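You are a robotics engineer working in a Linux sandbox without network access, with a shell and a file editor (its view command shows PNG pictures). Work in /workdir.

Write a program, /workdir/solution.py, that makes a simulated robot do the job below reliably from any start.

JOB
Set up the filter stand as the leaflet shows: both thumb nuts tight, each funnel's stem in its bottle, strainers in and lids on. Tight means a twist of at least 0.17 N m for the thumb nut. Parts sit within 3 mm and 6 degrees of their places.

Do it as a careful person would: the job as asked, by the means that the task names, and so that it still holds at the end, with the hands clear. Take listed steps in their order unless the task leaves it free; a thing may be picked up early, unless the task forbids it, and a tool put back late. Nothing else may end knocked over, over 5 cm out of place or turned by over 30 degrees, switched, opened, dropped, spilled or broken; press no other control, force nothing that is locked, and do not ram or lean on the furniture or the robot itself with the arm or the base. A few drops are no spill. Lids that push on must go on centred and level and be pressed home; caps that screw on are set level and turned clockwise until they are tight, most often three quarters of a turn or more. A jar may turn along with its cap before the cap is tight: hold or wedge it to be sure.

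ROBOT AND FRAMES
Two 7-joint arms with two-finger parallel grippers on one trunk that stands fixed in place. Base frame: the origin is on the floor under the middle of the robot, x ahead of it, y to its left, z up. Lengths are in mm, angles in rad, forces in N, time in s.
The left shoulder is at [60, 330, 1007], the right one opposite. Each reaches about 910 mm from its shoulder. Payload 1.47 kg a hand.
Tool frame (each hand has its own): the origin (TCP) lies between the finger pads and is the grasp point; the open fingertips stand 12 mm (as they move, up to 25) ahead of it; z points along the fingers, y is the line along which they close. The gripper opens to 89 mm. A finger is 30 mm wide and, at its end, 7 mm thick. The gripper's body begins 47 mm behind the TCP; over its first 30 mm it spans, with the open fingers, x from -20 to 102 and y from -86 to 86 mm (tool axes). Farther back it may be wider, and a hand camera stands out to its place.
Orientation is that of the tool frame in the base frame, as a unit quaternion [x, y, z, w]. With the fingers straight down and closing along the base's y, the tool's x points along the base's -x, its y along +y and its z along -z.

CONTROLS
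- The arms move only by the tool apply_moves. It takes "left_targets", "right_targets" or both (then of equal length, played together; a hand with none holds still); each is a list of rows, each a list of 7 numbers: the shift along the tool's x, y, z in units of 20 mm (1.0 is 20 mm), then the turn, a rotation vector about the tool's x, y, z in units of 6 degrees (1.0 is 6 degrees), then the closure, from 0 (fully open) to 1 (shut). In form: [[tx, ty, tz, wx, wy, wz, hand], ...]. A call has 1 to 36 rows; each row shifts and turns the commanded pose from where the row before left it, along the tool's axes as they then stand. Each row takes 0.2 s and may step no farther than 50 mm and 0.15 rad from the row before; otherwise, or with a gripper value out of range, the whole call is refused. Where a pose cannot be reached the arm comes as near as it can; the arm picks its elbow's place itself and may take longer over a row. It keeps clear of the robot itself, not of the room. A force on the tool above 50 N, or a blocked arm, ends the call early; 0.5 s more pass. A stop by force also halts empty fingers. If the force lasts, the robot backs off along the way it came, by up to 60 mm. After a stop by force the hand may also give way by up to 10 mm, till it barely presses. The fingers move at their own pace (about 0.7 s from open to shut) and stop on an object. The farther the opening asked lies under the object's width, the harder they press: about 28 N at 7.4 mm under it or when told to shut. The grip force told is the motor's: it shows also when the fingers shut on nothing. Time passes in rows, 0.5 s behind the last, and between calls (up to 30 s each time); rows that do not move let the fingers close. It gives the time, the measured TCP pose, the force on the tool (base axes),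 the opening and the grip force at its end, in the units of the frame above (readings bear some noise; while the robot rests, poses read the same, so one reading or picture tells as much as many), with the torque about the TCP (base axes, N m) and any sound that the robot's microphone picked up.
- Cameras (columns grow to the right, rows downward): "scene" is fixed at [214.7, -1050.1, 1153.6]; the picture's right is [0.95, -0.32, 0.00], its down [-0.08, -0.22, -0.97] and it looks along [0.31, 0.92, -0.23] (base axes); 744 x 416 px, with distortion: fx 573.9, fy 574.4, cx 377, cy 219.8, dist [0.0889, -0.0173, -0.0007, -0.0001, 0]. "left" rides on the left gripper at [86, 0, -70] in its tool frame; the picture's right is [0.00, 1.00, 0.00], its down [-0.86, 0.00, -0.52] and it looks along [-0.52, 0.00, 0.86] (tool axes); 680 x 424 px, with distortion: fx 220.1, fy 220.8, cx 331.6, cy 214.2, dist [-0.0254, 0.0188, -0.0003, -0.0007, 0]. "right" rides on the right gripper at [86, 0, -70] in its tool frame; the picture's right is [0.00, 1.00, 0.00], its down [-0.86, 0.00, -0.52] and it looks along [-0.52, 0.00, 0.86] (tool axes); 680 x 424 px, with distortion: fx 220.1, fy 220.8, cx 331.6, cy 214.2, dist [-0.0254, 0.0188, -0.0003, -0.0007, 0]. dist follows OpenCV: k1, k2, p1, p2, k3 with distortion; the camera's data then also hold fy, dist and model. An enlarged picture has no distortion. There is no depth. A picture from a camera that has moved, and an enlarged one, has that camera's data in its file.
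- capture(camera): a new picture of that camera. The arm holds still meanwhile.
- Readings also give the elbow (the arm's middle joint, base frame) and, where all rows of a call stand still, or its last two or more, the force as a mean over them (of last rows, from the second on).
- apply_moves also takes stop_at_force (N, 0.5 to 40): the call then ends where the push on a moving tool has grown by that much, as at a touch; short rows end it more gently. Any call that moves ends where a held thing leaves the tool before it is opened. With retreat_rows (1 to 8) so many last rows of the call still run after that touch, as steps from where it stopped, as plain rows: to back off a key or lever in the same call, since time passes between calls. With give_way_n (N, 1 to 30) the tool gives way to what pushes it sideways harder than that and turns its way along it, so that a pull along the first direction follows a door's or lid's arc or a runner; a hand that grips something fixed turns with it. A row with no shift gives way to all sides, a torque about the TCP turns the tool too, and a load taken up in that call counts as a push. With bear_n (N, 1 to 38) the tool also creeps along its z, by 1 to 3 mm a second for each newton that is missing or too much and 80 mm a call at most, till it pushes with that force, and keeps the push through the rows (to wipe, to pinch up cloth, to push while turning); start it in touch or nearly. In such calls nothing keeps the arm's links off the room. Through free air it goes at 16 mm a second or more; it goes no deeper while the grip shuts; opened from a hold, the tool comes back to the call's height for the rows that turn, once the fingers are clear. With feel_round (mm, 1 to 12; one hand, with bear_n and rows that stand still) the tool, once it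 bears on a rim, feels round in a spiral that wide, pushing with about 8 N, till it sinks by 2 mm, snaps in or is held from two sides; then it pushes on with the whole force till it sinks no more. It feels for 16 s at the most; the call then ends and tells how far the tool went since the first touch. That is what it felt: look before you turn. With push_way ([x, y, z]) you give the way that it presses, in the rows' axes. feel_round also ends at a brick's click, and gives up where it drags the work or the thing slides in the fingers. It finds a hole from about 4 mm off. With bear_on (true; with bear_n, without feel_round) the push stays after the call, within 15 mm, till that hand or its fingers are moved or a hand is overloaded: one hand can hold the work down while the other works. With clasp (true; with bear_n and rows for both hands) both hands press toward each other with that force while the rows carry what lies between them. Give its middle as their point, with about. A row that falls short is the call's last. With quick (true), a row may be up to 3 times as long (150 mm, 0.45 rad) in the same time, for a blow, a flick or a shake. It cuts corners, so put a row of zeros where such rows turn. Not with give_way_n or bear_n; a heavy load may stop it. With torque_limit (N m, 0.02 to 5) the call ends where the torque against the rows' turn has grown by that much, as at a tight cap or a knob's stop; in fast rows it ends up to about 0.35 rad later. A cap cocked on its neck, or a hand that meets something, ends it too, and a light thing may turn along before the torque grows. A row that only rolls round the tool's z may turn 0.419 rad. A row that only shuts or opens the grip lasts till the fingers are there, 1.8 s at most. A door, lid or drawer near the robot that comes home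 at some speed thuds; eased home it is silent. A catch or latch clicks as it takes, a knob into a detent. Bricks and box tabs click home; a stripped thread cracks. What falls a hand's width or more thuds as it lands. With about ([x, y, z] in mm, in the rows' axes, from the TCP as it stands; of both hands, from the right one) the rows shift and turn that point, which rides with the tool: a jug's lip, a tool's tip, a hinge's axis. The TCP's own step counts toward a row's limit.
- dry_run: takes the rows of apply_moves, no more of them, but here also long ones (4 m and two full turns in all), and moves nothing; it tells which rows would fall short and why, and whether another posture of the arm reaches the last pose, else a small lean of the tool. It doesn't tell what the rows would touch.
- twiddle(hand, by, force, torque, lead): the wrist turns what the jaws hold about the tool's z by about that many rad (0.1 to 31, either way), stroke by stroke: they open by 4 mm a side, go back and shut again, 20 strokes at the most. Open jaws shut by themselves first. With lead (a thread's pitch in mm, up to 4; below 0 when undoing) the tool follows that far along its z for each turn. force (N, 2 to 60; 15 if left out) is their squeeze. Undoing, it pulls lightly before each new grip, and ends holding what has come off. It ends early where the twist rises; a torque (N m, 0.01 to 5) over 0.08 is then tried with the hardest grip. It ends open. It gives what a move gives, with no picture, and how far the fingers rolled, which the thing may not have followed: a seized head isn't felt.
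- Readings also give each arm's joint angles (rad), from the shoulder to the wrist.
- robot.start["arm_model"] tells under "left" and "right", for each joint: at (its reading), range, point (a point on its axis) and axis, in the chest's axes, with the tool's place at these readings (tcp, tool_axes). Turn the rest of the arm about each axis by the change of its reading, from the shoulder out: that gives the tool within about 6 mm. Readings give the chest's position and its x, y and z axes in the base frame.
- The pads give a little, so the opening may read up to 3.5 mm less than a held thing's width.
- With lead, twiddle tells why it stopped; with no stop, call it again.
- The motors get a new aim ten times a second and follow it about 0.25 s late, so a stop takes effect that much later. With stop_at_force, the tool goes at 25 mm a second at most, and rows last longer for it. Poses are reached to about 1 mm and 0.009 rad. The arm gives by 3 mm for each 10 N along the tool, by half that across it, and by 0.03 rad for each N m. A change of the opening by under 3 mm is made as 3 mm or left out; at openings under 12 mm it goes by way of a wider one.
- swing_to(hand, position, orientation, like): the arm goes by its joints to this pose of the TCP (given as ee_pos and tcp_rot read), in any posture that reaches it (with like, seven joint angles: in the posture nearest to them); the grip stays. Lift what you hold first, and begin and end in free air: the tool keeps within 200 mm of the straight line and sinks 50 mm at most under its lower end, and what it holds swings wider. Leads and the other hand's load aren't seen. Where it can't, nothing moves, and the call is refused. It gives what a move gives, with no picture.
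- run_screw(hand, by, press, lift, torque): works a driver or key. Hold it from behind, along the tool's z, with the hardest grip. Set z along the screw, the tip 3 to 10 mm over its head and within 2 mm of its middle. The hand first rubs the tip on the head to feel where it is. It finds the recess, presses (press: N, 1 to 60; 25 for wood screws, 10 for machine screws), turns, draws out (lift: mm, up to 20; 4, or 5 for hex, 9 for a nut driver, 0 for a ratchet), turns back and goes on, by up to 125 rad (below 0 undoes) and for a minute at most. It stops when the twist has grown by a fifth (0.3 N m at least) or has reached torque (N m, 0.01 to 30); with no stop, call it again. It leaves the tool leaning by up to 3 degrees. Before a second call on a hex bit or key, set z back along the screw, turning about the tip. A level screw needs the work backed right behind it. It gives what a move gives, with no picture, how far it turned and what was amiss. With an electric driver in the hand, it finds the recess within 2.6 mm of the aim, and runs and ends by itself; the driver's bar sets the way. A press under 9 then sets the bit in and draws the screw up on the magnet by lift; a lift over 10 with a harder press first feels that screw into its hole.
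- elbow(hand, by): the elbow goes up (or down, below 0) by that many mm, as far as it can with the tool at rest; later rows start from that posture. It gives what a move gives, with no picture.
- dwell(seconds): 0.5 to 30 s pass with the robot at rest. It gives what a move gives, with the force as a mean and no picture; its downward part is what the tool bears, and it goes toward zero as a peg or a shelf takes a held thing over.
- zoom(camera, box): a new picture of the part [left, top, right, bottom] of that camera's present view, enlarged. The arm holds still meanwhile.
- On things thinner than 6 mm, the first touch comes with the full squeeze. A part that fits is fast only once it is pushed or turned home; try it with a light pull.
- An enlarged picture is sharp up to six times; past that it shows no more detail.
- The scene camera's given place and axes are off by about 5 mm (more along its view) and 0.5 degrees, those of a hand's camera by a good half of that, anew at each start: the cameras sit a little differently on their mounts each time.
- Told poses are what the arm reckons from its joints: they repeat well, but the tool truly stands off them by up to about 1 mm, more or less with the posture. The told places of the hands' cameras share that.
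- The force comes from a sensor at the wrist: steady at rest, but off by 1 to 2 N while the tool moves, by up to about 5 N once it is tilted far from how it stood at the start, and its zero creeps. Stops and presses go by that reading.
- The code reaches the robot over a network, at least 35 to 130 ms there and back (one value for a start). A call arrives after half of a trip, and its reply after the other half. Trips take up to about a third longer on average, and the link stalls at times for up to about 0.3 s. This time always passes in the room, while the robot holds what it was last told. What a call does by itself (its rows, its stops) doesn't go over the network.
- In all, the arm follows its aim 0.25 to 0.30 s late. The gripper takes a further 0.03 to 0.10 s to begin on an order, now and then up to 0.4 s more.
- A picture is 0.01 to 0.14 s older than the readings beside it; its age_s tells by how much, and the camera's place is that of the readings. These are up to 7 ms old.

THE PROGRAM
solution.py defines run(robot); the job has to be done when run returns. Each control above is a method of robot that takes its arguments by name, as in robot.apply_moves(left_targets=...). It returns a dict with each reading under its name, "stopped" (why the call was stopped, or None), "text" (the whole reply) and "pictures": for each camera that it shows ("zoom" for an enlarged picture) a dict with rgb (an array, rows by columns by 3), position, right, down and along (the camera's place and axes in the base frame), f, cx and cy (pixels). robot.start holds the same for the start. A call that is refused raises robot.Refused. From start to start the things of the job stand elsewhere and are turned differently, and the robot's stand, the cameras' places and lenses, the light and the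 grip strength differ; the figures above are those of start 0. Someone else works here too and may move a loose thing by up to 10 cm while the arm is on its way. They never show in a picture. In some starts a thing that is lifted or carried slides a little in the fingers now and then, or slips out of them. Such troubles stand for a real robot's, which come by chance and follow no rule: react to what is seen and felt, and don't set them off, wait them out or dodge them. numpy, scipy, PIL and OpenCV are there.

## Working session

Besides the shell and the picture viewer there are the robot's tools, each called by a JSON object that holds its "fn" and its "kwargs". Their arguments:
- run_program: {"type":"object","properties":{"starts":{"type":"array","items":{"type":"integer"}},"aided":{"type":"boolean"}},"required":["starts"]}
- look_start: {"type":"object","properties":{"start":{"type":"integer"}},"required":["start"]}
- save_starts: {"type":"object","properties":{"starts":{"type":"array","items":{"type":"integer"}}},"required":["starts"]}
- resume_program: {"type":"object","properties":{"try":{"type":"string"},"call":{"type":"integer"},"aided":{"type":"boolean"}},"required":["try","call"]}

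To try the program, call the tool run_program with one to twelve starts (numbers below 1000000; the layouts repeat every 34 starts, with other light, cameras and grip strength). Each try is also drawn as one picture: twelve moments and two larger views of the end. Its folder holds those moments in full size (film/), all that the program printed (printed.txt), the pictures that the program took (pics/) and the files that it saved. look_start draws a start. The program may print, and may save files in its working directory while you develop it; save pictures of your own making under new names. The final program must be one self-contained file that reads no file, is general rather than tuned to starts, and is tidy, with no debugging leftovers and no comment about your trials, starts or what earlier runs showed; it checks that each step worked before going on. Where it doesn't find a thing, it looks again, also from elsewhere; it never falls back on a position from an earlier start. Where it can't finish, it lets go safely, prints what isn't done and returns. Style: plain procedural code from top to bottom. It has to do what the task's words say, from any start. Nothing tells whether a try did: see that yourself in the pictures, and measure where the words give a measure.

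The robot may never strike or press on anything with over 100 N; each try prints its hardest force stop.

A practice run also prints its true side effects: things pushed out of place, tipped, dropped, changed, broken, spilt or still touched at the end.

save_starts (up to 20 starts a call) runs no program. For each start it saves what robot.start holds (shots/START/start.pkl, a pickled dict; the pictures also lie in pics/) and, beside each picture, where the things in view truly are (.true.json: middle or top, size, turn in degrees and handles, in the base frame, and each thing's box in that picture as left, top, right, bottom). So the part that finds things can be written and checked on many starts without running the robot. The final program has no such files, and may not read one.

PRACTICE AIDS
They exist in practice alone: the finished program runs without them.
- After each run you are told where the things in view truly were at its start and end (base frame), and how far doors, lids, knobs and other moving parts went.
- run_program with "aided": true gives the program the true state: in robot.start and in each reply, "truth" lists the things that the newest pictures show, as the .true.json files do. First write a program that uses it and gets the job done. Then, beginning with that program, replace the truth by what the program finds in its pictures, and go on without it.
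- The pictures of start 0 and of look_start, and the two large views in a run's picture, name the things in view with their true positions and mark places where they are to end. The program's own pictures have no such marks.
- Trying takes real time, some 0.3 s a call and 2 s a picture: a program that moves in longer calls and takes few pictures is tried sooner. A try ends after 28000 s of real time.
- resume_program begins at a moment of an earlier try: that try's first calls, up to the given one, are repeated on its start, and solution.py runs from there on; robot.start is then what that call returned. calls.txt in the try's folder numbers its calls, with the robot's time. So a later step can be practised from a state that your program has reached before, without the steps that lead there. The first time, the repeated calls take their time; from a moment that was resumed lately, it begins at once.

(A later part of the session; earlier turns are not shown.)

```bash
cd /workdir && cat src/50_plan.py src/80_job.py src/90_run.py
```

```text
# ---------------------------------------------------------------- keeping clear of things

def thing(kind, pose):
    """A thing on the table: where it is, where it was first found, and where it stood when it was last taken."""
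    return SimpleNamespace(kind=kind, pose=pose, home=pose, stood=pose, placed=kind == "base", lost=False, tight=False,
                           cornered=False, failed=[])


def all_of(kind):
    return [item for item in state.things if item.kind == kind]


def move_to(item, pose):
    """Gives a thing a new pose; the base and the parts in place on it move as one."""
    if item.kind == "base" and pose[:3, 0] @ item.pose[:3, 0] < 0:
        pose = pose @ frame(turn=np.pi * UP)
    change = pose @ inverse(item.pose)
    for other in [other for other in state.things if other.placed] if item.placed else [item]:
        other.pose = change @ other.pose


def box_points(low, high, spacing):
    axes = [np.linspace(a, b, int(np.ceil((b - a) / spacing)) + 1) for a, b in zip(low, high)]
    points = np.stack(np.meshgrid(*axes), axis=-1).reshape(-1, 3)
    return points[((points == low) | (points == high)).any(axis=1)]


def hand_points(width):
    return points_of_hand(round(width))


@functools.cache
def points_of_hand(width):
    return np.vstack([box_points(low, high, 8 if high[2] > -30 else 14) for low, high in hand_boxes(width)])


def fingertips(width):
    return [(x, side * (width / 2 + out), tip_reach(width)) for x in (-15, 0, 15) for side in (-1, 1) for out in (0, 8)]


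@functools.cache
def part_points(kind):
    points = []
    for body in SHAPES[kind]:
        for z in np.linspace(body.z[0], body.z[-1], int((body.z[-1] - body.z[0]) / 12) + 2) if body.solid else ():
            a, b = np.interp(z, body.z, body.a), np.interp(z, body.z, body.b)
            angle = np.arange(12) * np.pi / 6
            points.append(np.c_[a * np.cos(angle), a * np.sin(angle), z + 0 * angle] if body.round
                          else box_points(np.array([-a, -b, z]), np.array([a, b, z]), 12))
    return np.vstack(points)


def gap_to(item, points):
    """The least distance from the points to a thing, its holes taken as filled."""
    x, y, z = carry(inverse(item.pose), points).T
    gap = np.inf
    for body in SHAPES[item.kind]:
        if body.solid:
            a, b = np.interp(z, body.z, body.a), np.interp(z, body.z, body.b)
            side = np.hypot(x, y) - a if body.round else np.maximum(abs(x) - a, abs(y) - b)
            beyond = np.maximum(body.z[0] - z, z - body.z[-1])
            gaps = np.where((side > 0) & (beyond > 0), np.hypot(side, beyond), np.maximum(side, beyond))
            gap = min(gap, gaps.min())
    return gap


def clearance(points, items):
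    low, high = points.min(axis=0) - 170, points.max(axis=0) + 170
    near = [item for item in items if ((item.pose[:2, 3] > low[:2]) & (item.pose[:2, 3] < high[:2])).all()]
    points = points[points[:, 2] < TABLE + 280]
    return min([gap_to(item, points) for item in near if len(points)] + [100.0])


def on_plan(plan, points):
    """What a plan of the table holds under the points."""
    return sample(plan, (points[None, :, :2] - CORNER) / CELL)[0]


def wall_y():
    """The side wall, taken to stand as close beside the parts as it can."""
    return max([485.0] + [max(item.home[1, 3] + 100, item.pose[1, 3] + 30) for item in state.things])


def leaflet_x():
    """The foot of the leaflet, which leans back from behind the parts, taken to stand as close to them as it can."""
    return max([725.0] + [max(item.home[0, 3] + 45, item.pose[0, 3] + 30) for item in state.things])


def room_clearance(points):
    """The gap to the side wall and to the leaflet."""
    return min(wall_y() - points[:, 1].max(), (leaflet_x() + 0.45 * (points[:, 2] - TABLE) - points[:, 0]).min())


def gaps_at(hand, joints, points, items):
    """In a posture, the gaps from the hand's points to the things, from the arm to them, and from both to the room."""
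    tool, axes, pivots = forward(hand, joints)
    wrist, elbow, points = pivots[5], pivots[3], carry(tool, points)
    forearm = axes[4] * np.sign(axes[4] @ (elbow - wrist))
    balls = np.vstack([wrist + np.outer((-50, 0, 50), axes[5]), wrist + np.outer((70, 140, 210), forearm),
                       carry(tool, [(0, 0, -247), (0, 0, -200)])])
    return np.array([clearance(points, items), min(clearance(balls, items), balls[:, 2].min() - TABLE) - 50,
                     min(room_clearance(points), room_clearance(balls) - 50, wall_y() - 135 - elbow[1])])


def crossings(hand, start, over, last):
    """Ways across from one posture to another, each as (stops of a swing or None for a straight move, postures)."""
    straight = postures_along(hand, start, over)
    if abs(straight[-1] - last).max() < 0.45 and all(supple(hand, joints) for joints in straight[1:]):
        yield None, straight
    for count in (1, 2, 3):
        stops = [posture(hand, over[len(over) * i // count]) for i in range(1, count)] + [last]
        if all(supple(hand, joints) for joints in stops[:-1]):
            yield stops, np.vstack([np.linspace(a, b, 2 + 16 // count) for a, b in zip([start] + stops, stops)])


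def route(hand, goal):
    """The lowest way to a pose that keeps clear of everything: the poses up, over and down, and a swing's stops."""
    start, held = state.aim[hand], state.held[hand]
    points = np.vstack([hand_points(width)[::3] for width in (width_of(hand), 88.8 * (1 - state.closure[hand]))])
    if held:
        points = np.vstack([hand_points(width_of(hand))[::3], carry(held.in_hand, part_points(held.kind))])
    items = [item for item in state.things if item is not held]
    now, wanted = follow(hand, joints_of(hand), start), posture(hand, goal)
    needed = [np.minimum((16, 10, 10), gaps_at(hand, joints, points, items) - 2) for joints in (now, wanted)]
    short = norm(goal[:2, 3] - start[:2, 3]) < 30 and norm(turn_of(inverse(start) @ goal)) < 0.3
    level = TABLE + (120 if state.surveyed else 230)
    drop = max(pose[2, 3] - carry(pose, points)[:, 2].min() for pose in (start, goal))
    limit = max(628, stretch(hand, start), stretch(hand, goal))
    best = (-np.inf,)
    for height in (min(start[2, 3], goal[2, 3]) if short else level + drop) + np.arange(0, 240, 20):
        tops = [within_reach(hand, shifted(pose, max(0, height - pose[2, 3]) * UP), limit) for pose in (start, goal)]
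        up, down = steps_to(start, tops[0], 30), steps_to(tops[1], goal, 30)
        rise, fall = postures_along(hand, now, up), postures_along(hand, wanted, steps_to(goal, tops[1], 30))
        over = [within_reach(hand, pose, limit) for pose in between(hand, *tops, 30, wrist=rise[-1][6])]
        ends = min((gaps_at(hand, joints, points, items) - least).min()
                   for leg, least in zip((rise, fall), needed) for joints in leg)
        for stops, postures in crossings(hand, rise[-1], over, fall[-1]):
            near = short and not stops
            least = np.maximum(np.minimum(*needed), (-np.inf if near else 20, -np.inf, -np.inf))
            sag = 0 if near else min(carry(forward(hand, joints)[0], points)[:, 2].min() for joints in postures) - level
            margin = min(ends, sag + 10, *((gaps_at(hand, q, points, items) - least).min() for q in postures))
            if margin >= 0:
                return up, over, down, stops
            if margin > best[0] + 1:
                best = margin, up, over, down, stops
    if best[0] < -20:
        raise Trouble(f"no clear way for the {hand} hand")
    return best[1:]


def travel(hand, goal):
    """Takes a hand to a pose in free air, with the other hand out of the way."""
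    other = HANDS[1 - HANDS.index(hand)]
    if state.busy == other:
        park(other)
    state.busy = hand
    up, over, down, stops = route(hand, goal)
    if not stops:
        return glide(hand, up + over + down)
    glide(hand, [state.aim[hand]] + up)
    for stop in stops:
        swing(hand, stop)
    return glide(hand, over[-1:] + down)


def park(hand):
    travel(hand, tool_pose((480, 300, 1400), 0, 70 * DEG) if hand == "left" else tool_pose((420, -470, 1100), 0))
    state.busy = None


# ---------------------------------------------------------------- choosing a grip

# Ways to hold a part: the width there, the lowest and the highest place for the fingertips, and how far they may
# reach past its axis where it lies. The second ones (stem, rim) serve only to turn a part that has toppled.
Grip = collections.namedtuple("Grip", "width low high room")
GRIPS = {"bottle": [Grip(48, 38, 62, 22)], "post": [Grip(14, 108, 130, 5.5)], "bridge": [Grip(58, 1.5, 10.5, 0)],
         "nut": [Grip(24, 1.5, 11.5, 10)], "funnel": [Grip(54, 69.5, 80.5, 25), Grip(7.2, 5, 28, 6)],
         "strainer": [Grip(54, 41.8, 49.5, 25)], "lid": [Grip(14, 13.5, 25, 5), Grip(54, 1.5, 14, 15)]}

# How far a part goes down from where it enters until it sits.
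ENTRY = {"bottle": 6, "post": 18, "bridge": 23.5, "nut": 11.5, "funnel": 68, "strainer": 40, "lid": 6}

# The thread's pitch, and half of the turn that the hand gives a nut in one stroke.
PITCH, STROKE = 1.25, 45 * DEG

# For a change of grip on the table: the lean (degrees) at which a part may be let go, and at which it then rests.
RELEASES = {"bottle": ((0, 0), (90, 90)), "post": ((90, 90),), "bridge": ((0, 0),), "nut": ((0, 0), (25, 0), (90, 90)),
            "funnel": ((70.5, 70.5), (100, 70.5), (180, 180)), "strainer": ((58, 58), (95, 58), (180, 180)),
            "lid": ((0, 0), (24, 0), (138.5, 138.5))}


def resting(kind, x, y, z, lean, yaw):
    """The pose of a part whose top leans toward yaw, with its middle over x, y and its lowest point at z."""
    pose = frame(turn=yaw * UP) @ frame(turn=(0, lean, 0)) @ frame((0, 0, -height_of(kind) / 2))
    return shifted(pose, (x, y, z - carry(pose, part_points(kind))[:, 2].min()))


def toppled(part):
    return lean_of(part.pose) > 25 * DEG


@functools.cache
def grip_on(kind, grip, heading, tilt, along, lying):
    """The tool's pose in the frame of a part that it holds at a tilt from its axis; None if the palm is in the way.

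    The more the hand is tilted, the farther the leading corner of its fingertips reaches past the axis.
    """
    width, low, high, room = grip
    slant, side, flipped = np.arcsin(abs(np.sin(tilt))), -1 if tilt < 0 else 1, abs(tilt) > np.pi / 2
    past = min(8, slant / (3 * DEG) - 15, room - 30 * np.cos(slant) if lying and slant > 0.9 else np.inf)
    tool = (frame(turn=heading * UP) @ tool_pose((side * past + along, 0, high if flipped else low), 0, tilt)
            @ frame((15 * (-side if flipped else side), 0, -tip_reach(width))))
    body = np.vstack([box_points(*box, 4) for box in hand_boxes(width)[[0, 2, 3]]])
    return tool if gap_to(thing(kind, np.eye(4)), carry(tool, body)) > 3 else None


def lifted(tool, rise):
    """The pose drawn up, square to the line along which the fingers close."""
    way = UP - tool[2, 1] * tool[:3, 1]
    return shifted(tool, rise * way / way[2])


def rise_over(part, tool):
    """How far the hand goes up from its grip until the fingertips are level with the part's top."""
    return carry(part.pose, part_points(part.kind))[:, 2].max() - carry(tool, fingertips(part.grip.width))[:, 2].min()


def draw_out(part):
    """How far a part has to go straight up to be free of what it stands in."""
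    foot = part.pose[None, :3, 3] + UP
    holders = [item for item in state.things if item is not part and gap_to(item, foot) < 3]
    return max([0] + [item.pose[2, 3] + height_of(item.kind) - part.pose[2, 3] for item in holders]) + 18


def grip_cost(hand, tool, width, opening, lift, items):
    """How awkward it is to work at this pose and up to lift above it; inf where it can't be done."""
    if tool[2, 2] > -np.cos(60 * DEG) or abs(tool[2, 1]) > 0.55:
        return np.inf
    roll = abs(wrap(heading_of(tool) - bearing(hand, tool[:3, 3])))
    reach = max(stretch(hand, tool), stretch(hand, shifted(tool, lift * UP)))
    if roll > 150 * DEG or reach > 633:
        return np.inf
    points, tips = carry(tool, hand_points(opening)), carry(tool, fingertips(width))
    room = room_clearance(points)
    if room < -15 or min(points[:, 2].min(), tips[:, 2].min(), TABLE + clearance(tips, items)) < TABLE - 1.5:
        return np.inf
    on_rest = (on_plan(state.bridge_rest, points) * (points[:, 2] < TABLE + 15)).any() and tips[:, 2].min() < TABLE + 10
    points = np.vstack([carry(lifted(tool, 2), hand_points(opening)),
                        carry(lifted(tool, 25), hand_points(opening))[points[:, 2] < tool[2, 3] + 70]])
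    bridge = [item for item in items if item.kind == "bridge" and item.placed]
    gap = clearance(points, [item for item in items if not (item.kind == "bridge" and item.placed)])
    if min(gap, clearance(points, bridge)) < 0.5:
        return np.inf
    blind = clearance(carry(tool, np.linspace((86, 0, -70), (20, 0, 10), 8)), items) < 12
    return (20 / (gap + 1) + max(0, 25 - room) / 8 + max(0, reach - 600) / 15 + (roll / (150 * DEG)) ** 2 * 0.7 + blind
            + np.arccos(min(1.0, -tool[2, 2])) / (24 * DEG) + 4 * abs(tool[2, 1]) + 8 * on_rest)


def grips_at(part, pose, choices, task):
    """For each choice (hand, grip, tilt, along) that can "take", "rest" or "seat" a part at a pose: (cost, tool)."""
    kind, grips = part.kind, {}
    items = [item for item in state.things if item is not part]
    margin, rise = (16, draw_out(part)) if task == "take" else (9, ENTRY[kind] + 6 if task == "seat" else 28)
    strokes = kind == "nut" and task == "seat"
    for hand, grip, tilt, along in choices:
        headings = np.arange(0, 360, {"post": 90, "bridge": 180, "nut": 30}.get(kind, 15)) * DEG
        if strokes:
            headings = bearing(hand, pose[:3, 3]) - yaw_of(pose) + STROKE * np.array([1, 0, -1])
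        holds = [grip_on(kind, grip, heading, tilt, along, toppled(part)) for heading in headings]
        tools = [pose @ hold for hold in holds if hold is not None]
        options = [(grip_cost(hand, tool, grip.width, grip.width + margin, rise, items), tool) for tool in tools]
        options = [(max(options, key=first)[0], tools[0])] if strokes and tools else sorted(options, key=first)
        for cost, tool in options[:6]:
            if cost < np.inf and comfortable(hand, joints := posture(hand, tool), tool):
                if (gaps_at(hand, joints, hand_points(grip.width + margin), items)[1:] > (5, -15)).all():
                    grips[hand, grip, tilt, along] = cost + abs(along) / 40 + 3 * GRIPS[kind].index(grip), tool
                    break
    return grips


def best_pair(part, picks, places):
    """The cheapest choice that works at both ends, as (cost, choice, tool's pose at the one end and at the other)."""
    pairs = [(picks[choice][0] + places[choice][0] + 3 * part.failed.count(choice), choice, picks[choice][1],
              places[choice][1]) for choice in picks if choice in places]
    return min(pairs, key=first, default=(np.inf,))
< truncated lines 287-385 >
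...ose, [(0, 0, 150), (0, 0, 170)]), 14)
        freedoms, pivot = [free(4, 4), free(9, 9)], None
    else:
        below = {"bottle": "base", "post": "base", "funnel": "bridge", "strainer": "funnel", "lid": "strainer"}[kind]
        under = placed_at(below, side) if COUNTS[below] == 2 else all_of(below)[0]
        pivot = np.r_[seat[:2, 3], under.pose[2, 3] + height_of(below)]
        view = close_up(hand, pivot + 40 * np.array([(1, 0, 0), (-1, 0, 0), (0, 1, 0), (0, -1, 0)]))
        yaw = 0.6 * (COUNTS[below] == 1)
        freedoms = [free(3, 3, yaw=yaw), free(10, 10, yaw=6 * yaw)]
    if not refit(under, view, freedoms, pivot):
        all_of("base")[0].lost = True
        raise Trouble(f"the place for the {kind} is not seen")


def approach(part, seat):
    """Takes a hand over a part, again if the part shows elsewhere; gives the hand, its hold, and the move's end.

    With no seat, the part is to be turned where it is. From here on it counts as lost until it is held,
    so that it is sought anew after any trouble.
    """
    for _ in range(4):
        sunk = TABLE - carry(part.pose, part_points(part.kind))[:, 2].min()
        part.pose = shifted(part.pose, max(0, sunk - 0.5) * UP)
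        part.stood, part.lost = part.pose, True
        choice, pick, place, rest = plan_move(part, seat)
        hand, part.grip, hold = *choice[:2], inverse(part.pose) @ pick
        part.failed.append(choice)
        state.closure[hand] = closure_for(part.grip.width + 16)
        travel(hand, within_reach(hand, lifted(pick, rise_over(part, pick) + 25), 633))
        seen = seen_loose(hand, part)
        off = inverse(pick) @ part.pose @ hold
        if seen and norm(off[:3, 3]) < 7 and norm(turn_of(off)) < 6 * DEG:
            return hand, hold, place, rest
        if not seen:
            break
        part.failed.pop()
    raise Trouble(f"the {part.kind} is not where it was seen")


def take(hand, part, hold):
    """Lowers the open fingers round a part and shuts them on it."""
    kind, width, pick = part.kind, part.grip.width, part.pose @ hold
    slide(hand, lifted(pick, rise_over(part, pick) + 6))
    if drive(hand, steps_to(state.aim[hand], pick, 5) + [pick], stop_at_force=6):
        if (tool_of(hand) - pick)[2, 3] > 3:
            raise Trouble(f"the fingers met something on their way to the {kind}")
        slide(hand, lifted(tool_of(hand), 1.5))
    elif seen_loose(hand, part) and norm(((part.pose @ hold) - tool_of(hand))[:2, 3]) > 0.7:
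        settle(hand, part.pose @ hold, tolerance=0.7)
    set_opening(hand, width + 3, *[width - 9] * 3)
    if abs(width_of(hand) - width + 1) > 3.5:
        raise Trouble(f"the fingers did not shut on the {kind}")
    part.in_hand = inverse(tool_of(hand)) @ part.pose
    part.in_hand = shifted(part.in_hand, (0, -carry(part.in_hand, (0, 0, part.grip.low + 6))[1], 0))
    part.lost, part.taken_at, state.held[hand] = False, tool_of(hand), part


def look_in_hand(hand, part):
    """Measures how a part sits in the fingers."""
    tool = tool_of(hand)
    part.pose = tool @ part.in_hand
    freedoms = [free(2, 1.5, 2, 1, 2, 1 * (part.kind == "bridge"), tool), free(8, 2, 12, 2, 14, 2, tool)]
    if part.kind == "post":
        along = upright(0, 0, 0, heading_of(tool))
        freedoms = [free(0, 1.5, 3, 1, axes=along), free(6, 2, 12, 2, axes=along)]
    if not refit(part, look_at(hand, part.kind, part.pose, 10), freedoms, carry(tool, (0, 0, 12))):
        raise Trouble(f"the {part.kind} is not seen in the fingers")
    part.in_hand = inverse(tool) @ part.pose


def tool_at_seat(part, side, near):
    """The tool's pose that puts the held part in its seat, turned as nearly like the given pose as may be."""
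    seat = seat_of(part.kind, side)
    turn = wrap(yaw_of(near @ part.in_hand) - yaw_of(seat))
    step = {"post": np.pi / 2, "bridge": np.pi}.get(part.kind)
    return seat @ frame(turn=(np.round(turn / step) * step if step else turn) * UP) @ inverse(part.in_hand)


def hover_over(hand, kind, place):
    """The tool's pose over a place from which the camera sees the seat past the held part."""
    aside = np.zeros(3)
    if kind == "bridge":
        aside = place[:3, 1] * np.copysign(50, place[:3, 1] @ (shoulder(hand) - place[:3, 3]))
    elif kind not in ("bottle", "post") and place[2, 0] > 0:
        aside = -70 * place[:3, 2] * (1, 1, 0)
    return within_reach(hand, shifted(place, aside + (ENTRY[kind] + 26) * UP), 633)


def insert(hand, part, side, place):
    """Takes a held part to its seat and lowers it in; where it lands too high, tries again, then ever farther aside."""
    kind, entry = part.kind, ENTRY[part.kind]
    for number, aside in enumerate(POST_ASIDES if kind == "post" else ASIDES):
        if number < 2 or number % 5 == 0:
            travel(hand, hover_over(hand, kind, place))
            look_in_hand(hand, part)
            look_at_seat(hand, kind, side)
            place = tool_at_seat(part, side, place)
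        aim = shifted(place, carry(upright(0, 0, 0, heading_of(place)), (*aside, 0)))
        if norm((aim - state.aim[hand])[:2, 3]) > 15:
            slide(hand, shifted(aim, (entry + 20) * UP))
        settle(hand, shifted(aim, (entry + 4) * UP), carry(part.in_hand, (0, 0, entry)))
        low = 5.5 if kind == "nut" else -4
        near = shifted(aim, min(entry, 20) * UP)
        poses = steps_to(state.aim[hand], near, 5 if entry > 30 else 2) + steps_to(near, shifted(aim, low * UP), 2)
        drive(hand, poses + poses[-1:], stop_at_force=6 if kind == "nut" else 8)
        part.pose = tool_of(hand) @ part.in_hand
        if (tool_of(hand) - place)[2, 3] < {"nut": entry - 1.8, "post": 6}.get(kind, 2.8 + 0.15 * number):
            return
        slide(hand, shifted(tool_of(hand), ((place - tool_of(hand))[2, 3] + entry + 5) * UP), 8)
    raise Trouble(f"the {kind} does not go into its place")


def let_go(hand, part, shift=(0, 0, 0)):
    """Eases the hand, shifted by so much, then opens the fingers and draws them up clear of the part."""
    settle(hand, shifted(tool_of(hand), shift), tolerance=0.4)
    state.held[hand] = None
    set_opening(hand, *[part.grip.width + 9] * 3)
    slide(hand, lifted(state.aim[hand], rise_over(part, state.aim[hand]) + 6), 10)


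def set_down(hand, part, place):
    """Lowers a held part until it touches, at about this pose of the tool, and lets go of it."""
    part.pose = place @ part.in_hand
    travel(hand, within_reach(hand, shifted(place, (draw_out(part) + 10) * UP), 633))
    drive(hand, steps_to(state.aim[hand], shifted(place, -10 * UP), 3), stop_at_force=4)
    part.pose = tool_of(hand) @ part.in_hand
    let_go(hand, part)


def look_back(hand, part, side):
    """Measures a part that was let go in its seat; it counts as lost if it does not show there.

    A small difference in height is the camera's own error and is taken out along the line of sight.
    """
    slide(hand, within_reach(hand, shifted(state.aim[hand], 20 * UP), 633))
    bridge = all_of("bridge")[0]
    if part.kind in STACKED:
        refit(bridge, look_at(hand, "bridge", bridge.pose), [free(3, 3, yaw=0.6)])
    seat = seat_of(part.kind, side)
    part.pose = upright(*seat[:3, 3], yaw_of(part.pose))
    view = look_at(hand, part.kind, part.pose)
    freedoms = [free(3, 3, yaw=0.5 * (part is bridge)), free(5, 5, 8, 6, 6, 2 * (part is bridge))]
    part.lost = not refit(part, view, [free(4, 4)] if part.kind == "post" else freedoms)
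    rise, sight = (part.pose - seat)[2, 3], top_of(part) - view.pose[:3, 3]
    if abs(rise) < 3:
        part.pose = shifted(part.pose, -rise * sight / sight[2])


def off_centre(part, side):
    """The level shift that would bring a stacked part right over its hole in the bridge."""
    return (hole_of(side) - top_of(part)) * (1, 1, 0)


def sits_well(part, side, play):
    """Whether a part is down in its seat, a nut tight, and a stacked part within so much of its axis."""
    x, y, z = (part.pose - seat_of(part.kind, side))[:3, 3]
    centred = part.kind not in STACKED or norm(off_centre(part, side)) < play
    return (np.hypot(x, y) < 5 and -6 < z < 3 and lean_of(part.pose) < 4 * DEG and centred
            and (part.tight or part.kind != "nut"))


def turn_about(hand, start, axis, angle):
    """Turns the hand about an upright axis to so far clockwise from start; a nut that slips may end the move early."""
    now = wrap(heading_of(start) - heading_of(state.aim[hand]))
    angles = np.linspace(now, angle, int(abs(angle - now) / 0.14) + 2)
    stopped = drive(hand, [turned(start, -turn * UP, axis) for turn in (*angles[1:], angle)])
    if (stopped and "held thing" not in stopped) or norm(force_of(hand)) > 14:
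        raise Trouble(f"the {hand} hand met something")


def light_stroke(hand, nut, start, axis):
    """Swings back, then turns a nut in a grip that slips easily; gives the twist that is left at the end."""
    turn_about(hand, start, axis, 0)
    set_opening(hand, *[nut.grip.width - 1.5] * 2)
    turn_about(hand, start, axis, 2 * STROKE)
    twist = twist_of(hand)
    set_opening(hand, *[nut.grip.width + 9] * 2)
    return twist - twist_of(hand)


def firm_stroke(hand, nut, start, axis):
    """Turns a nut in the hardest grip, in small steps and no farther than is ample; gives the greatest twist felt.

    The sensor's zero changes along the stroke, so it is read on the swing back.
    """
    marks, zeros, hardest = np.linspace(0, 2 * STROKE, 7), [], 0.0
    for angle in marks[::-1]:
        turn_about(hand, start, axis, angle)
        zeros.insert(0, twist_of(hand))
    set_opening(hand, nut.grip.width + 3, nut.grip.width - 3, 0, 0)
    for angle in np.arange(0.04, 2 * STROKE, 0.04):
        turn_about(hand, start, axis, angle)
        hardest = max(hardest, twist_of(hand) - np.interp(angle, marks, zeros))
        if hardest > AMPLE:
            break
    set_opening(hand, *[nut.grip.width + 9] * 2)
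    return hardest


def screw_down(hand, nut):
    """Swings the hand about the stud, stroke by stroke: lightly holding the nut until it drags, then firmly.

    Where the fingers slip short of an ample twist, three strokes have to show that it is tight.
    """
    start, state.held[hand] = tool_of(hand), None
    axis = (start @ nut.in_hand)[:3, 3]
    lowest = start[2, 3] - (axis[2] - TABLE - 164.5) + 1
    dragged, twists = 0, []
    for number in range(45):
        start = shifted(start, -min(PITCH * STROKE / np.pi, start[2, 3] - lowest) * UP)
        if dragged < 2 and number < 30:
            dragged = dragged + 1 if abs(light_stroke(hand, nut, start, axis)) > 0.035 else 0
            continue
        twists.append(firm_stroke(hand, nut, start, axis))
        dragged = 2 if twists[-1] > TIGHT / 2 else 0
        nut.tight = twists[-1] > AMPLE or sum(twist > TIGHT for twist in twists) == 3
        if nut.tight:
            return
    raise Trouble("the nut does not come tight")


def move_on(part, side):
    """One move of a part: into its seat, where a nut is then screwed tight, or to a rest on the way there."""
    seat = seat_of(part.kind, side)
    on_stud = part.kind == "nut" and norm((part.pose - seat)[:3, 3] * (2, 2, 1)) < 12
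    hand, hold, place, rest = approach(part, None if on_stud else seat)
    take(hand, part, hold)
    if not on_stud:
        slide(hand, shifted(state.aim[hand], draw_out(part) * UP), 10)
        if rest is not None:
            set_down(hand, part, place)
            part.pose, part.stood, part.lost, part.failed = rest, rest, True, []
            return
        insert(hand, part, side, place)
    if part.kind == "nut":
        screw_down(hand, part)
    let_go(hand, part, np.clip(off_centre(part, side), -2, 2) + 0.7 * UP if part.kind in STACKED else (0, 0, 0))
    look_back(hand, part, side)


def free_hand(hand):
    """Puts back what a hand holds, or draws its open fingers up."""
    part = state.held[hand]
    if part:
        try:
            set_down(hand, part, part.taken_at)
        except Trouble as trouble:
            print(f"Putting the {part.kind} back: {trouble}.")
            part.pose, part.lost, state.held[hand] = tool_of(hand) @ part.in_hand, True, None
    if tool_of(hand)[2, 3] < TABLE + 280:
        set_opening(hand, *[max(width_of(hand), 88.8 * (1 - state.closure[hand])) + 6] * 2)
        drive(hand, steps_to(state.aim[hand], within_reach(hand, lifted(state.aim[hand], 60), 633), 10))


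def mount(kind, side):
    """Puts a part of this kind in its place, with new tries where a step fails.

    A toppled part goes first, as it may roll away, unless no grip reaches it yet.
    """
    loose = [item for item in all_of(kind) if not item.placed]
    for item in loose:
        item.lost, item.cornered = item.lost or toppled(item), False
    for number in range(12):
        try:
            seat = seat_of(kind, side)
            if not all(search_for(item, [] if item.placed else [seat]) for item in state.things if item.lost):
                break
            part = min(loose, key=lambda item: ((way := norm((item.pose - seat)[:2, 3])) > 15, item.cornered,
                                                not toppled(item), way))
            if sits_well(part, side, min(3.0, 1.1 + 0.4 * number)):
                part.pose = upright(*top_of(part)[:2], seat_of(kind, side)[2, 3], yaw_of(part.pose))
                part.placed, part.side = True, side
                return
            move_on(part, side)
        except Trouble as trouble:
            print(f"With a {kind}: {trouble}.")
            free_hand(state.busy)
    raise Trouble(f"a {kind} could not be put in its place")

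# ---------------------------------------------------------------- the job

def begin(robot):
    start = robot.start
    state.robot, state.reading, state.model = robot, start, start["arm_model"]
    state.chest = np.array(start["chest position"], float)
    state.aim = {hand: tool_of(hand) for hand in HANDS}
    state.closure, state.held = dict.fromkeys(HANDS, 0.0), dict.fromkeys(HANDS)
    state.correction, state.calibrated = {hand: np.eye(4) for hand in HANDS}, set()
    state.lens = {hand: make_view(start["pictures"][hand], np.eye(4)) for hand in HANDS}
    state.mount = {hand: inverse(tool_of(hand)) @ state.lens[hand].told for hand in HANDS}
    state.things, state.busy, state.surveyed = [], "right", False


def run(robot):
    begin(robot)
    steps = [(kind, order) for kind in ("bottle", "post", "bridge", "nut", "funnel", "strainer", "lid")
             for order in (1, -1)[:COUNTS[kind]]]
    try:
        survey()
        far = 1 if all_of("base")[0].pose[0, 0] > 0 else -1
        while steps:
            mount(steps[0][0], steps[0][1] * far)
            steps.pop(0)
        print("The filter stand is set up.")
    except Trouble as trouble:
        print(f"Stopped: {trouble}. Not done: {', '.join(kind for kind, _ in steps)}.")
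    try:
        if state.busy:
            park(state.busy)
    except Trouble as trouble:
        print(f"Drawing back: {trouble}.")
```

```bash
cd /workdir && sed -n 280,330p src/50_plan.py; sed -n 1,62p src/80_job.py; cat t42.py; cat rs.sh; cat t30.py
```

```text
def best_pair(part, picks, places):
    """The cheapest choice that works at both ends, as (cost, choice, tool's pose at the one end and at the other)."""
    pairs = [(picks[choice][0] + places[choice][0] + 3 * part.failed.count(choice), choice, picks[choice][1],
              places[choice][1]) for choice in picks if choice in places]
    return min(pairs, key=first, default=(np.inf,))


def rests_for(part):
    """Poses on bare table at which a part may be let go, each with the pose that it then takes; near ones first."""
    kind, room = part.kind, cv2.distanceTransform(state.bare.astype(np.uint8), cv2.DIST_L2, 5) * CELL
    items = [item for item in state.things if item is not part]
    spots = [(x, y) for x in range(360, int(leaflet_x()) - 40, 40) for y in range(-360, int(wall_y()) - 80, 40)]
    for x, y in sorted(spots, key=lambda spot: norm(spot - part.pose[:2, 3])):
        for leans in RELEASES[kind][:None if toppled(part) else 1]:
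            for yaw in np.arange(0, 360, 30 if leans[0] or kind == "bridge" else 360) * DEG:
                poses = [resting(kind, x, y, TABLE, lean * DEG, yaw) for lean in leans]
                points = carry(poses[1], part_points(kind))
                if on_plan(room, points).min() > 20 and clearance(points, items) > 25:
                    yield poses


def plan_move(part, seat):
    """The best move of a part: to its seat or, where no one grip does that, to a rest on the table on the way there.

    Gives the choice of grip, the tool's poses at both ends, and the pose at that rest or None.
    """
    grips = GRIPS[part.kind][:None if toppled(part) else 1]
    tilts = np.arange(-176, 180, 8) if toppled(part) else np.arange(0, 60, 8)
    alongs = (0, -20, 20, -40, 40) if part.kind == "bridge" else (0,)
    choices = list(itertools.product(HANDS, grips, tilts * DEG, alongs))
    upright_choices = [choice for choice in choices if choice[1] == grips[0]]
    places = grips_at(part, part.pose if seat is None else seat, upright_choices, "seat")
    picks = places if seat is None else grips_at(part, part.pose, choices, "take")
    best = *best_pair(part, picks, places), None
    rests = rests_for(part) if picks and places and best[0] == np.inf else ()
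    for number, (release, rest) in enumerate(rests):
        cost, *move = best_pair(part, picks, grips_at(part, release, picks, "rest"))
        if cost < best[0]:
            cost += min(30, best_pair(part, grips_at(part, rest, places, "take"), places)[0])
            best = (cost, *move, rest) if cost < best[0] else best
        if best[0] < min(picks.values(), key=first)[0] + 6 + number / 8:
            break
    part.cornered = best[0] == np.inf
    if part.cornered:
        raise Trouble(f"no grip reaches the {part.kind} and its place")
    return best[1:]


# ---------------------------------------------------------------- moving a part to its place

# Where to aim, try by try, toward the camera's side and across. The camera can't tell how a post's foot swings its way.
ASIDES = ((0, 0), (0, 0), (1, 0), (-1, 0), (0, 1), (0, -1), (2, 0), (-2, 0), (0, 2), (0, -2))
POST_ASIDES = [(0, 0)] + [(sign * 1.3 * i, 0) for i in range(1, 8) for sign in (1, -1)]

# The parts that are stacked over a hole of the bridge, and how far above the bridge's underside each has its foot.
STACKED = {"funnel": -56.0, "strainer": -14.2, "lid": 30.7}

# The twist (N m) at which a nut is tight, with a margin for the reading, and the twist past which it is not turned.
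TIGHT, AMPLE = 0.19, 0.27


def placed_at(kind, side):
    return next(item for item in all_of(kind) if item.placed and item.side == side)


def seen_loose(hand, part):
    """Looks at a part that is about to be taken."""
    return refit(part, look_at(hand, part.kind, part.pose), loose_freedoms(part.kind, part.pose))


def top_of(part):
    return carry(part.pose, (0, 0, height_of(part.kind)))


def hole_of(side):
    """The middle of the bridge's hole over a bottle."""
    holes = carry(all_of("bridge")[0].pose, [(-BOTTLE_X, 0, 0), (BOTTLE_X, 0, 0)])
    return holes[norm(holes - seat_of("bottle", side)[:3, 3]).argmin()]


def seat_of(kind, side):
    """Where a part belongs, going by the part on which it rests."""
    base = all_of("base")[0].pose
    if kind in ("bottle", "post"):
        return base @ frame((side * BOTTLE_X, 0, 18) if kind == "bottle" else (side * POST_X, 0, 6))
    if kind in ("bridge", "nut"):
        studs = [top_of(placed_at("post", end)) for end in (-1, 1)]
        x, y, _ = studs[1] - studs[0]
        if kind == "nut":
            return upright(*studs[(side + 1) // 2][:2], TABLE + 164.5, yaw_of(base))
        return upright(*(studs[0] + studs[1])[:2] / 2, TABLE + 152.5, np.arctan2(y, x))
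    x, y, z = hole_of(side)
    if kind != "funnel":
        x, y, _ = top_of(placed_at("funnel" if kind == "strainer" else "strainer", side))
    return upright(x, y, z + STACKED[kind], yaw_of(base))


def look_at_seat(hand, kind, side):
    """Measures anew the part on which a part is to rest."""
    seat = seat_of(kind, side)
    if kind in ("bridge", "nut"):
        posts = all_of("post") if kind == "bridge" else [placed_at("post", side)]
        under = min(posts, key=lambda post: norm(top_of(post) - carry(tool_of(hand), (86, 0, 0))))
        view = close_up(hand, carry(under.pose, [(0, 0, 150), (0, 0, 170)]), 14)
        freedoms, pivot = [free(4, 4), free(9, 9)], None
    else:
        below = {"bottle": "base", "post": "base", "funnel": "bridge", "strainer": "funnel", "lid": "strainer"}[kind]
        under = placed_at(below, side) if COUNTS[below] == 2 else all_of(below)[0]
        pivot = np.r_[seat[:2, 3], under.pose[2, 3] + height_of(below)]
from lib import *
import sys,pickle,glob
src=open('dev.py').read(); exec(src[src.index('def restore'):src.index('_mount=mount')].replace('_pk','pickle'))
ims=[]
for run in sys.argv[1:]:
    LOG,EX=load(run); views=EX['survey'][:16]
    ck=pickle.load(open(glob.glob('runs/%s*/ck.pkl'%run)[0],'rb'))
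    tags={n:pickle.loads(ck[n])[0] for n in ck if n!='maps'}
    restore(SimpleNamespace(start={}),run,min(tags)); things=state.things
    vs=[without(v,things) for v in views]
    wood = likeness("rack", from_above(vs, TABLE + 10)[0]) > 0.35
    m=ndimage.binary_dilation(ndimage.binary_opening(wood), iterations=3).astype(np.uint8)
    restore(SimpleNamespace(start={}),run,[n for n in tags if tags[n][:2]==('mount','bridge')][0]); state.bridge_rest=m
    part=all_of('bridge')[0]; r=plan_move(part,seat_of('bridge',1)); print(run,r[0][0],r[0][2]/DEG,r[0][3],pstr(part.pose),r[3] is not None)
    im=np.clip(np.exp(from_above(views,TABLE+10)[0])*170,0,255).astype(np.uint8); im[m>0]=(255,0,255)
    for p in carry(r[1],fingertips(74)): cv2.circle(im,tuple(((p[:2]-CORNER)/CELL).astype(int).tolist()),2,(0,255,0),-1)
    ims.append(np.ascontiguousarray(im.transpose(1,0,2)[::-1,::-1][140:,200:620]))
sheet(ims,3)
#!/bin/bash
# rs.sh run n [until] [extras]: build a resume program
echo "RESUME=('$1',$2); UNTIL='${3:-lid}'" > /workdir/x0.py; /workdir/build.sh dev "${4-xq.py} x5.py x0.py"
# offline planning (grips + routes) on layouts; optional toppled samples
exec(open('/workdir/lib.py').read())
from tr import truth
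import sys
exec(open('dev.py').read().split('NAMES=')[1].split('_run=')[0].join(['NAMES=','']))
def setup(s):
    begin(SimpleNamespace(start=pickle.load(open('shots/%d/start.pkl'%s,'rb'))))
    T=truth(s); T=T if isinstance(T,list) else list(T.values()); state.things=true_things(T); state.surveyed=True
    state.reading=dict(state.reading)
    front=min(t.pose[0,3] for t in state.things)-55
    X=CORNER[0]+CELL*np.arange(CELLS[0])[None]; Y=CORNER[1]+CELL*np.arange(CELLS[1])[:,None]
    state.bare=(X>front)&(Y>-350)
    b=all_of('bridge')[0].pose; state.bare&=np.hypot(X-b[0,3],Y-b[1,3])>75
def put(hand,tool,w,joints=None):
    state.aim[hand]=tool; state.reading[hand+'_joint angles']=posture(hand,tool) if joints is None else joints; state.reading[hand+'_gripper_width']=w; state.closure[hand]=closure_for(w)
STAT=[]
def go(hand,goal):
    t=time.time()
    try: up,over,down,stops=route(hand,goal)
    except Trouble: return '!'
    q=postures_along(hand,stops[-1],down)[-1] if stops else postures_along(hand,joints_of(hand),up+over+down)[-1]
    put(hand,goal,width_of(hand),q); STAT.append((time.time()-t,over[-1][2,3]))
    return str(len(stops)) if stops else '-'
PARK={'left':tool_pose((480,300,1400),0,70*DEG),'right':tool_pose((420,-470,1100),0)}
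def simulate(part,ch,pick,place,rest):
    hand=ch[0]; part.grip=ch[1]; kind=part.kind; r=''
    if state.busy!=hand:
        r+='p'+go(state.busy,PARK[state.busy]); state.busy=hand
    state.reading[hand+'_gripper_width']=part.grip.width+16; state.closure[hand]=closure_for(part.grip.width+16)
    r+=go(hand,within_reach(hand,lifted(pick,rise_over(part,pick)+25),633))
    put(hand,shifted(pick,draw_out(part)*UP),part.grip.width,follow(hand,joints_of(hand),shifted(pick,draw_out(part)*UP),6)); part.in_hand=inverse(pick)@part.pose; state.held[hand]=part
    r+=go(hand,within_reach(hand,hover_over(hand,kind,place) if rest is None else lifted(place,30),633)); state.held[hand]=None
    return r
def steps():
    far=1 if all_of('base')[0].pose[0,0]>0 else -1
    for kind in ("bottle", "post", "bridge", "nut", "funnel", "strainer", "lid"):
        for o in (1,-1)[:COUNTS[kind]]:
            side=o*far; seat=seat_of(kind,side); c=[i for i in all_of(kind) if not i.placed]
            part=min(c,key=lambda item: norm((item.pose - seat)[:2, 3])) if c else thing(kind,seat)
            if not c: state.things.append(part)
            else: yield part,seat
            part.pose=seat; part.placed=True; part.side=side
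if __name__=='__main__':
  for s in eval(sys.argv[1]):
    setup(s); out=[]; t0=time.time()
    for h in HANDS: put(h,PARK[h],88)
    for part,seat in steps():
        try:
            ch,pick,place,rest=plan_move(part,seat); r=simulate(part,ch,pick,place,rest)
            h=ch[0]; up=lifted(place,30+26); up=within_reach(h,up,633); put(h,up,part.grip.width+9,follow(h,joints_of(h),up,6))
            out.append('%s:%s%d%s%s%s'%(part.kind[:2],ch[0][0],round(ch[2]/DEG),'/%d'%ch[3] if ch[3] else '','R' if rest is not None else '',r))
        except Trouble as e: out.append(part.kind+':FAIL')
    print(s,*out,'%.0fs'%(time.time()-t0),flush=True)
  print('route time',np.mean([a for a,b in STAT]),max(a for a,b in STAT))
```

```bash
cd /workdir && cat runs/038_start144/printed.txt | tail -30; ls runs/038_start144; cat lib.py; cat dev.py
```

```text
@523 With a strainer: no grip reaches the strainer and its place.
@531 found strainer [761.  25. 766.] lean 0
@558 With a strainer: no grip reaches the strainer and its place.
@570 found strainer [761.  25. 767.] lean 0
@570 With a strainer: no grip reaches the strainer and its place.
@574 found strainer [761.  25. 766.] lean 0
@574 With a strainer: no grip reaches the strainer and its place.
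@578 found strainer [761.  25. 766.] lean 0
@578 With a strainer: no grip reaches the strainer and its place.
@582 found strainer [761.  25. 766.] lean 0
@582 With a strainer: no grip reaches the strainer and its place.
@586 found strainer [761.  25. 766.] lean 0
@586 With a strainer: no grip reaches the strainer and its place.
@590 found strainer [761.  25. 766.] lean 0
@590 With a strainer: no grip reaches the strainer and its place.
@594 found strainer [761.  25. 766.] lean 0
@594 With a strainer: no grip reaches the strainer and its place.
@598 found strainer [761.  25. 766.] lean 0
@598 With a strainer: no grip reaches the strainer and its place.
@602 found strainer [761.  25. 766.] lean 0
@602 With a strainer: no grip reaches the strainer and its place.
@606 found strainer [761.  25. 766.] lean 0
@606 With a strainer: no grip reaches the strainer and its place.
@610 found strainer [761.  25. 766.] lean 0
@610 With a strainer: no grip reaches the strainer and its place.
@610 Stopped: a strainer could not be put in its place. Not done: strainer, lid, lid.
calls.txt
ck.pkl
film
film.png
log.pkl
pics
printed.txt
solution.py
trace.txt
import glob
for _f in sorted(glob.glob('/workdir/src/[1-9]*.py'))+['/workdir/dbg.py']: exec(compile(open(_f).read(),_f,'exec'))


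# ======== development wrapper
import pickle as _pk, time as _tm, os as _os, sys as _sys, copy as _cp, traceback as _tb
LOG=[]; VERBOSE=[True]; EXTRA={'survey':[]}; SHORT=[]
np.set_printoptions(suppress=True,linewidth=250,precision=2)
_out=open('trace.txt','w'); _print=print
def trace(*a): _print(*a,file=_out,flush=True)
def print(*a): trace('!!',*a); _print('@%d'%getattr(state,'n',0),*a)
def pstr(p): return '%s r%s'%(p[:3,3].round(2),(turn_of(p)/DEG).round(2))
_call=call
def call(control,**k):
    try: r=_call(control,**k)
    except Trouble as t: print('REFUSED',t,np.round(k.get('like',0),2),joints_of(k.get('hand',state.busy))); raise
    state.n=getattr(state,'n',0)+1
    ex=[l for l in r['text'].split('\n') if not l.startswith(('left_','right_','time','chest','left joints','right joints','stops so','hardest'))]
    if control not in('zoom','capture'):
        h=k.get('hand') or ('left' if 'left_targets' in k else 'right' if 'right_targets' in k else state.busy or 'right')
        fn=[f.name for f in _tb.extract_stack()[:-1] if f.name not in('drive','glide','slide','<listcomp>')][-1]
        trace('   #%d %.0fs %s %s'%(state.n,r['time'],fn,h[0]),len(k.get(h+'_targets',[])),r[h+'_ee_pos'],'F',r[h+'_force'],'T',r[h+'_torque'],'w',r[h+'_gripper_width'],r[h+'_gripper_force'],'Ey',int(r[h+'_elbow'][1]),'J',np.round(r[h+'_joint angles'],1),ex or '')
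    return r
_make_view=make_view
def make_view(*a,**k):
    v=_make_view(*a,**k); v.n=getattr(state,'n',0); return v
def small(v):
    if not hasattr(v,'copy'):
        v.copy=SimpleNamespace(**{**vars(v),'tint':None,'rgb':cv2.imencode('.jpg',v.rgb,[1,95,cv2.IMWRITE_JPEG_SAMPLING_FACTOR,cv2.IMWRITE_JPEG_SAMPLING_FACTOR_444])[1].ravel()})
    v.copy.pose=v.pose; return v.copy
_T0=_tm.time()
_fit=fit
def fit(kind,pose,views,freedom,others=(),pivot=None,spacing=2.0):
    r=_fit(kind,pose,views,freedom,others,pivot,spacing)
    if not views or QUIET[0]: return r
    LOG.append(dict(kind=kind,start=pose,views=[small(v) for v in views],freedom=np.array(freedom),others=[SimpleNamespace(kind=o.kind,pose=o.pose.copy()) for o in others],k=dict(pivot=pivot,spacing=spacing),result=r))
    fn=[f.name for f in _tb.extract_stack()[:-1] if f.name not in('refit','best_fit','<listcomp>')][-1]
    trace('  fit%d @%d'%(len(LOG)-1,views[-1].n),fn,kind,pstr(r[0]),'d',(r[0]-pose)[:3,3].round(1),'s %.2f w %.2f'%r[1:])
    return r
_look_down=look_down
def look_down(*a,**k):
    v=_look_down(*a,**k); EXTRA['survey']+=[small(x) for x in v]; return v
_choose=plan_move
def plan_move(part,goal):
    t=_tm.time(); r=_choose(part,goal); trace(' grip',r[0][0],'w %d tilt %.0f along %d'%(r[0][1].width,r[0][2]/DEG,r[0][3]),'head %.0f %.0f'%(heading_of(r[1])/DEG,heading_of(r[2])/DEG),'from',pstr(part.pose),'rest',None if r[3] is None else pstr(r[3]),'%.1fs'%(_tm.time()-t)); return r
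_search=search_for
def search_for(part,*a):
    trace('== search @%d'%state.n,part.kind,pstr(part.pose)); checkpoint(('search',part.kind)); r=_search(part,*a); r and print('found',part.kind,middle_of(part.kind,part.pose).round(),'lean %.0f'%(lean_of(part.pose)/DEG)); return r
_match=best_match
def best_match(kind,spot,guesses,views,known):
    QUIET[0]=True; t=_tm.time(); r=_match(kind,spot,guesses,views,known); QUIET[0]=False
    LOG.append(dict(kind=kind,start=r[1],views=[small(v) for v in views],spot=spot,guesses=guesses,others=[SimpleNamespace(kind=o.kind,pose=o.pose.copy()) for o in known],result=(r[1] if r[1] is not None else np.eye(4),r[0],0)))
    trace('  match%d @%d'%(len(LOG)-1,state.n),kind,spot.round(),'s %.2f'%r[0],r[1] is not None and (middle_of(kind,r[1]).round(),round(lean_of(r[1])/DEG)),'%.0fs'%(_tm.time()-t)); return r
QUIET=[False]
_lih=look_in_hand
def look_in_hand(hand,part):
    a=part.in_hand; _lih(hand,part); D=part.in_hand@inverse(a); trace(' inhand',(carry(D,(0,0,12))-(0,0,12)).round(2),(turn_of(D)/DEG).round(2))
_insert=insert
def insert(hand,part,side,place):
    _insert(hand,part,side,place); trace(' depth',(part.pose-seat_of(part.kind,side))[:3,3].round(2))
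_look_back=look_back
def look_back(hand,part,side):
    _look_back(hand,part,side)
    if part.kind in STACKED: trace(' offcentre',part.kind,-off_centre(part,side).round(2),'%.1f'%norm(off_centre(part,side)))
def checkpoint(tag):
    d={k:v for k,v in vars(state).items() if k not in('robot','reading','lens')}
    d['lens']={h:SimpleNamespace(**{**vars(v),'rgb':v.rgb.shape}) for h,v in state.lens.items()}
    if 'old_edges' in d: CK['maps']=(d.pop('old_edges').astype(np.float16),d.pop('bare'))
    cp={id(o):SimpleNamespace(**{**vars(o),'failed':[],'grip':tuple(getattr(o,'grip',()) or ())}) for o in state.things}
    d['things']=list(cp.values()); d['held']={h:o and cp[id(o)] for h,o in state.held.items()}
    CK[state.n]=_pk.dumps((tag,d))
CK={}
def restore(robot,run,n):
    import glob
    ck=_pk.load(open(glob.glob('/workdir/runs/%s*/ck.pkl'%run)[0],'rb')); tag,d=_pk.loads(ck[n])
    if 'maps' in ck: state.old_edges,state.bare=ck['maps'][0].astype(np.float32),ck['maps'][1]
    state.bridge_rest=np.zeros(CELLS[::-1],np.uint8); vars(state).update(d); state.robot=robot; state.reading=robot.start
    for v in state.lens.values(): v.rgb=np.zeros(v.rgb,np.uint8)
    for o in state.things: vars(o).update({**vars(thing(o.kind,o.pose)),**vars(o)}); o.placed|=o.kind=='base'; o.grip=Grip(*o.grip) if len(getattr(o,'grip',()))==4 else GRIPS.get(o.kind,[None])[0]
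    return tag
_mount=mount
def mount(kind,side):
    trace('=====',kind,side,'@%d'%state.n,'real %.0f cpu %.0f rss %d'%(_tm.time()-_T0,_tm.process_time(),__import__('resource').getrusage(0).ru_maxrss/1000)); checkpoint(('mount',kind,side)); _mount(kind,side)
_screw=screw_down
def screw_down(hand,nut,*a):
    trace('== screw @%d'%state.n); checkpoint(('screw',hand,*a)); FS.clear(); n=state.n; _screw(hand,nut,*a)
    trace(' screwed: calls',state.n-n,'tilt %.0f'%(np.arccos(-tool_of(hand)[2,2])/DEG),'firm (at call, peak, force)',FS)
FS=[]; _fs=firm_stroke
def firm_stroke(hand,*a):
    n=state.n; r=_fs(hand,*a); FS.append((n,round(float(r),2))); return r
def dump():
    _pk.dump((LOG,EXTRA),open('log.pkl','wb')); _pk.dump(CK,open('ck.pkl','wb'))
NAMES={'filter stand base':'base','funnel bridge':'bridge','square post':'post','catch bottle':'bottle','plastic funnel':'funnel','cone strainer':'strainer','strainer lid':'lid','thumb nut':'nut','funnel rack':'rack'}
def true_things(tr):
    return [thing(NAMES[t['name']],upright(t['centre'][0],t['centre'][1],t['foot_top_z'][0],t['yaw']*DEG)) for t in tr if t['name'] in NAMES]
_run=run
def run(robot):
    try: _run(robot)
    finally: dump()
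```

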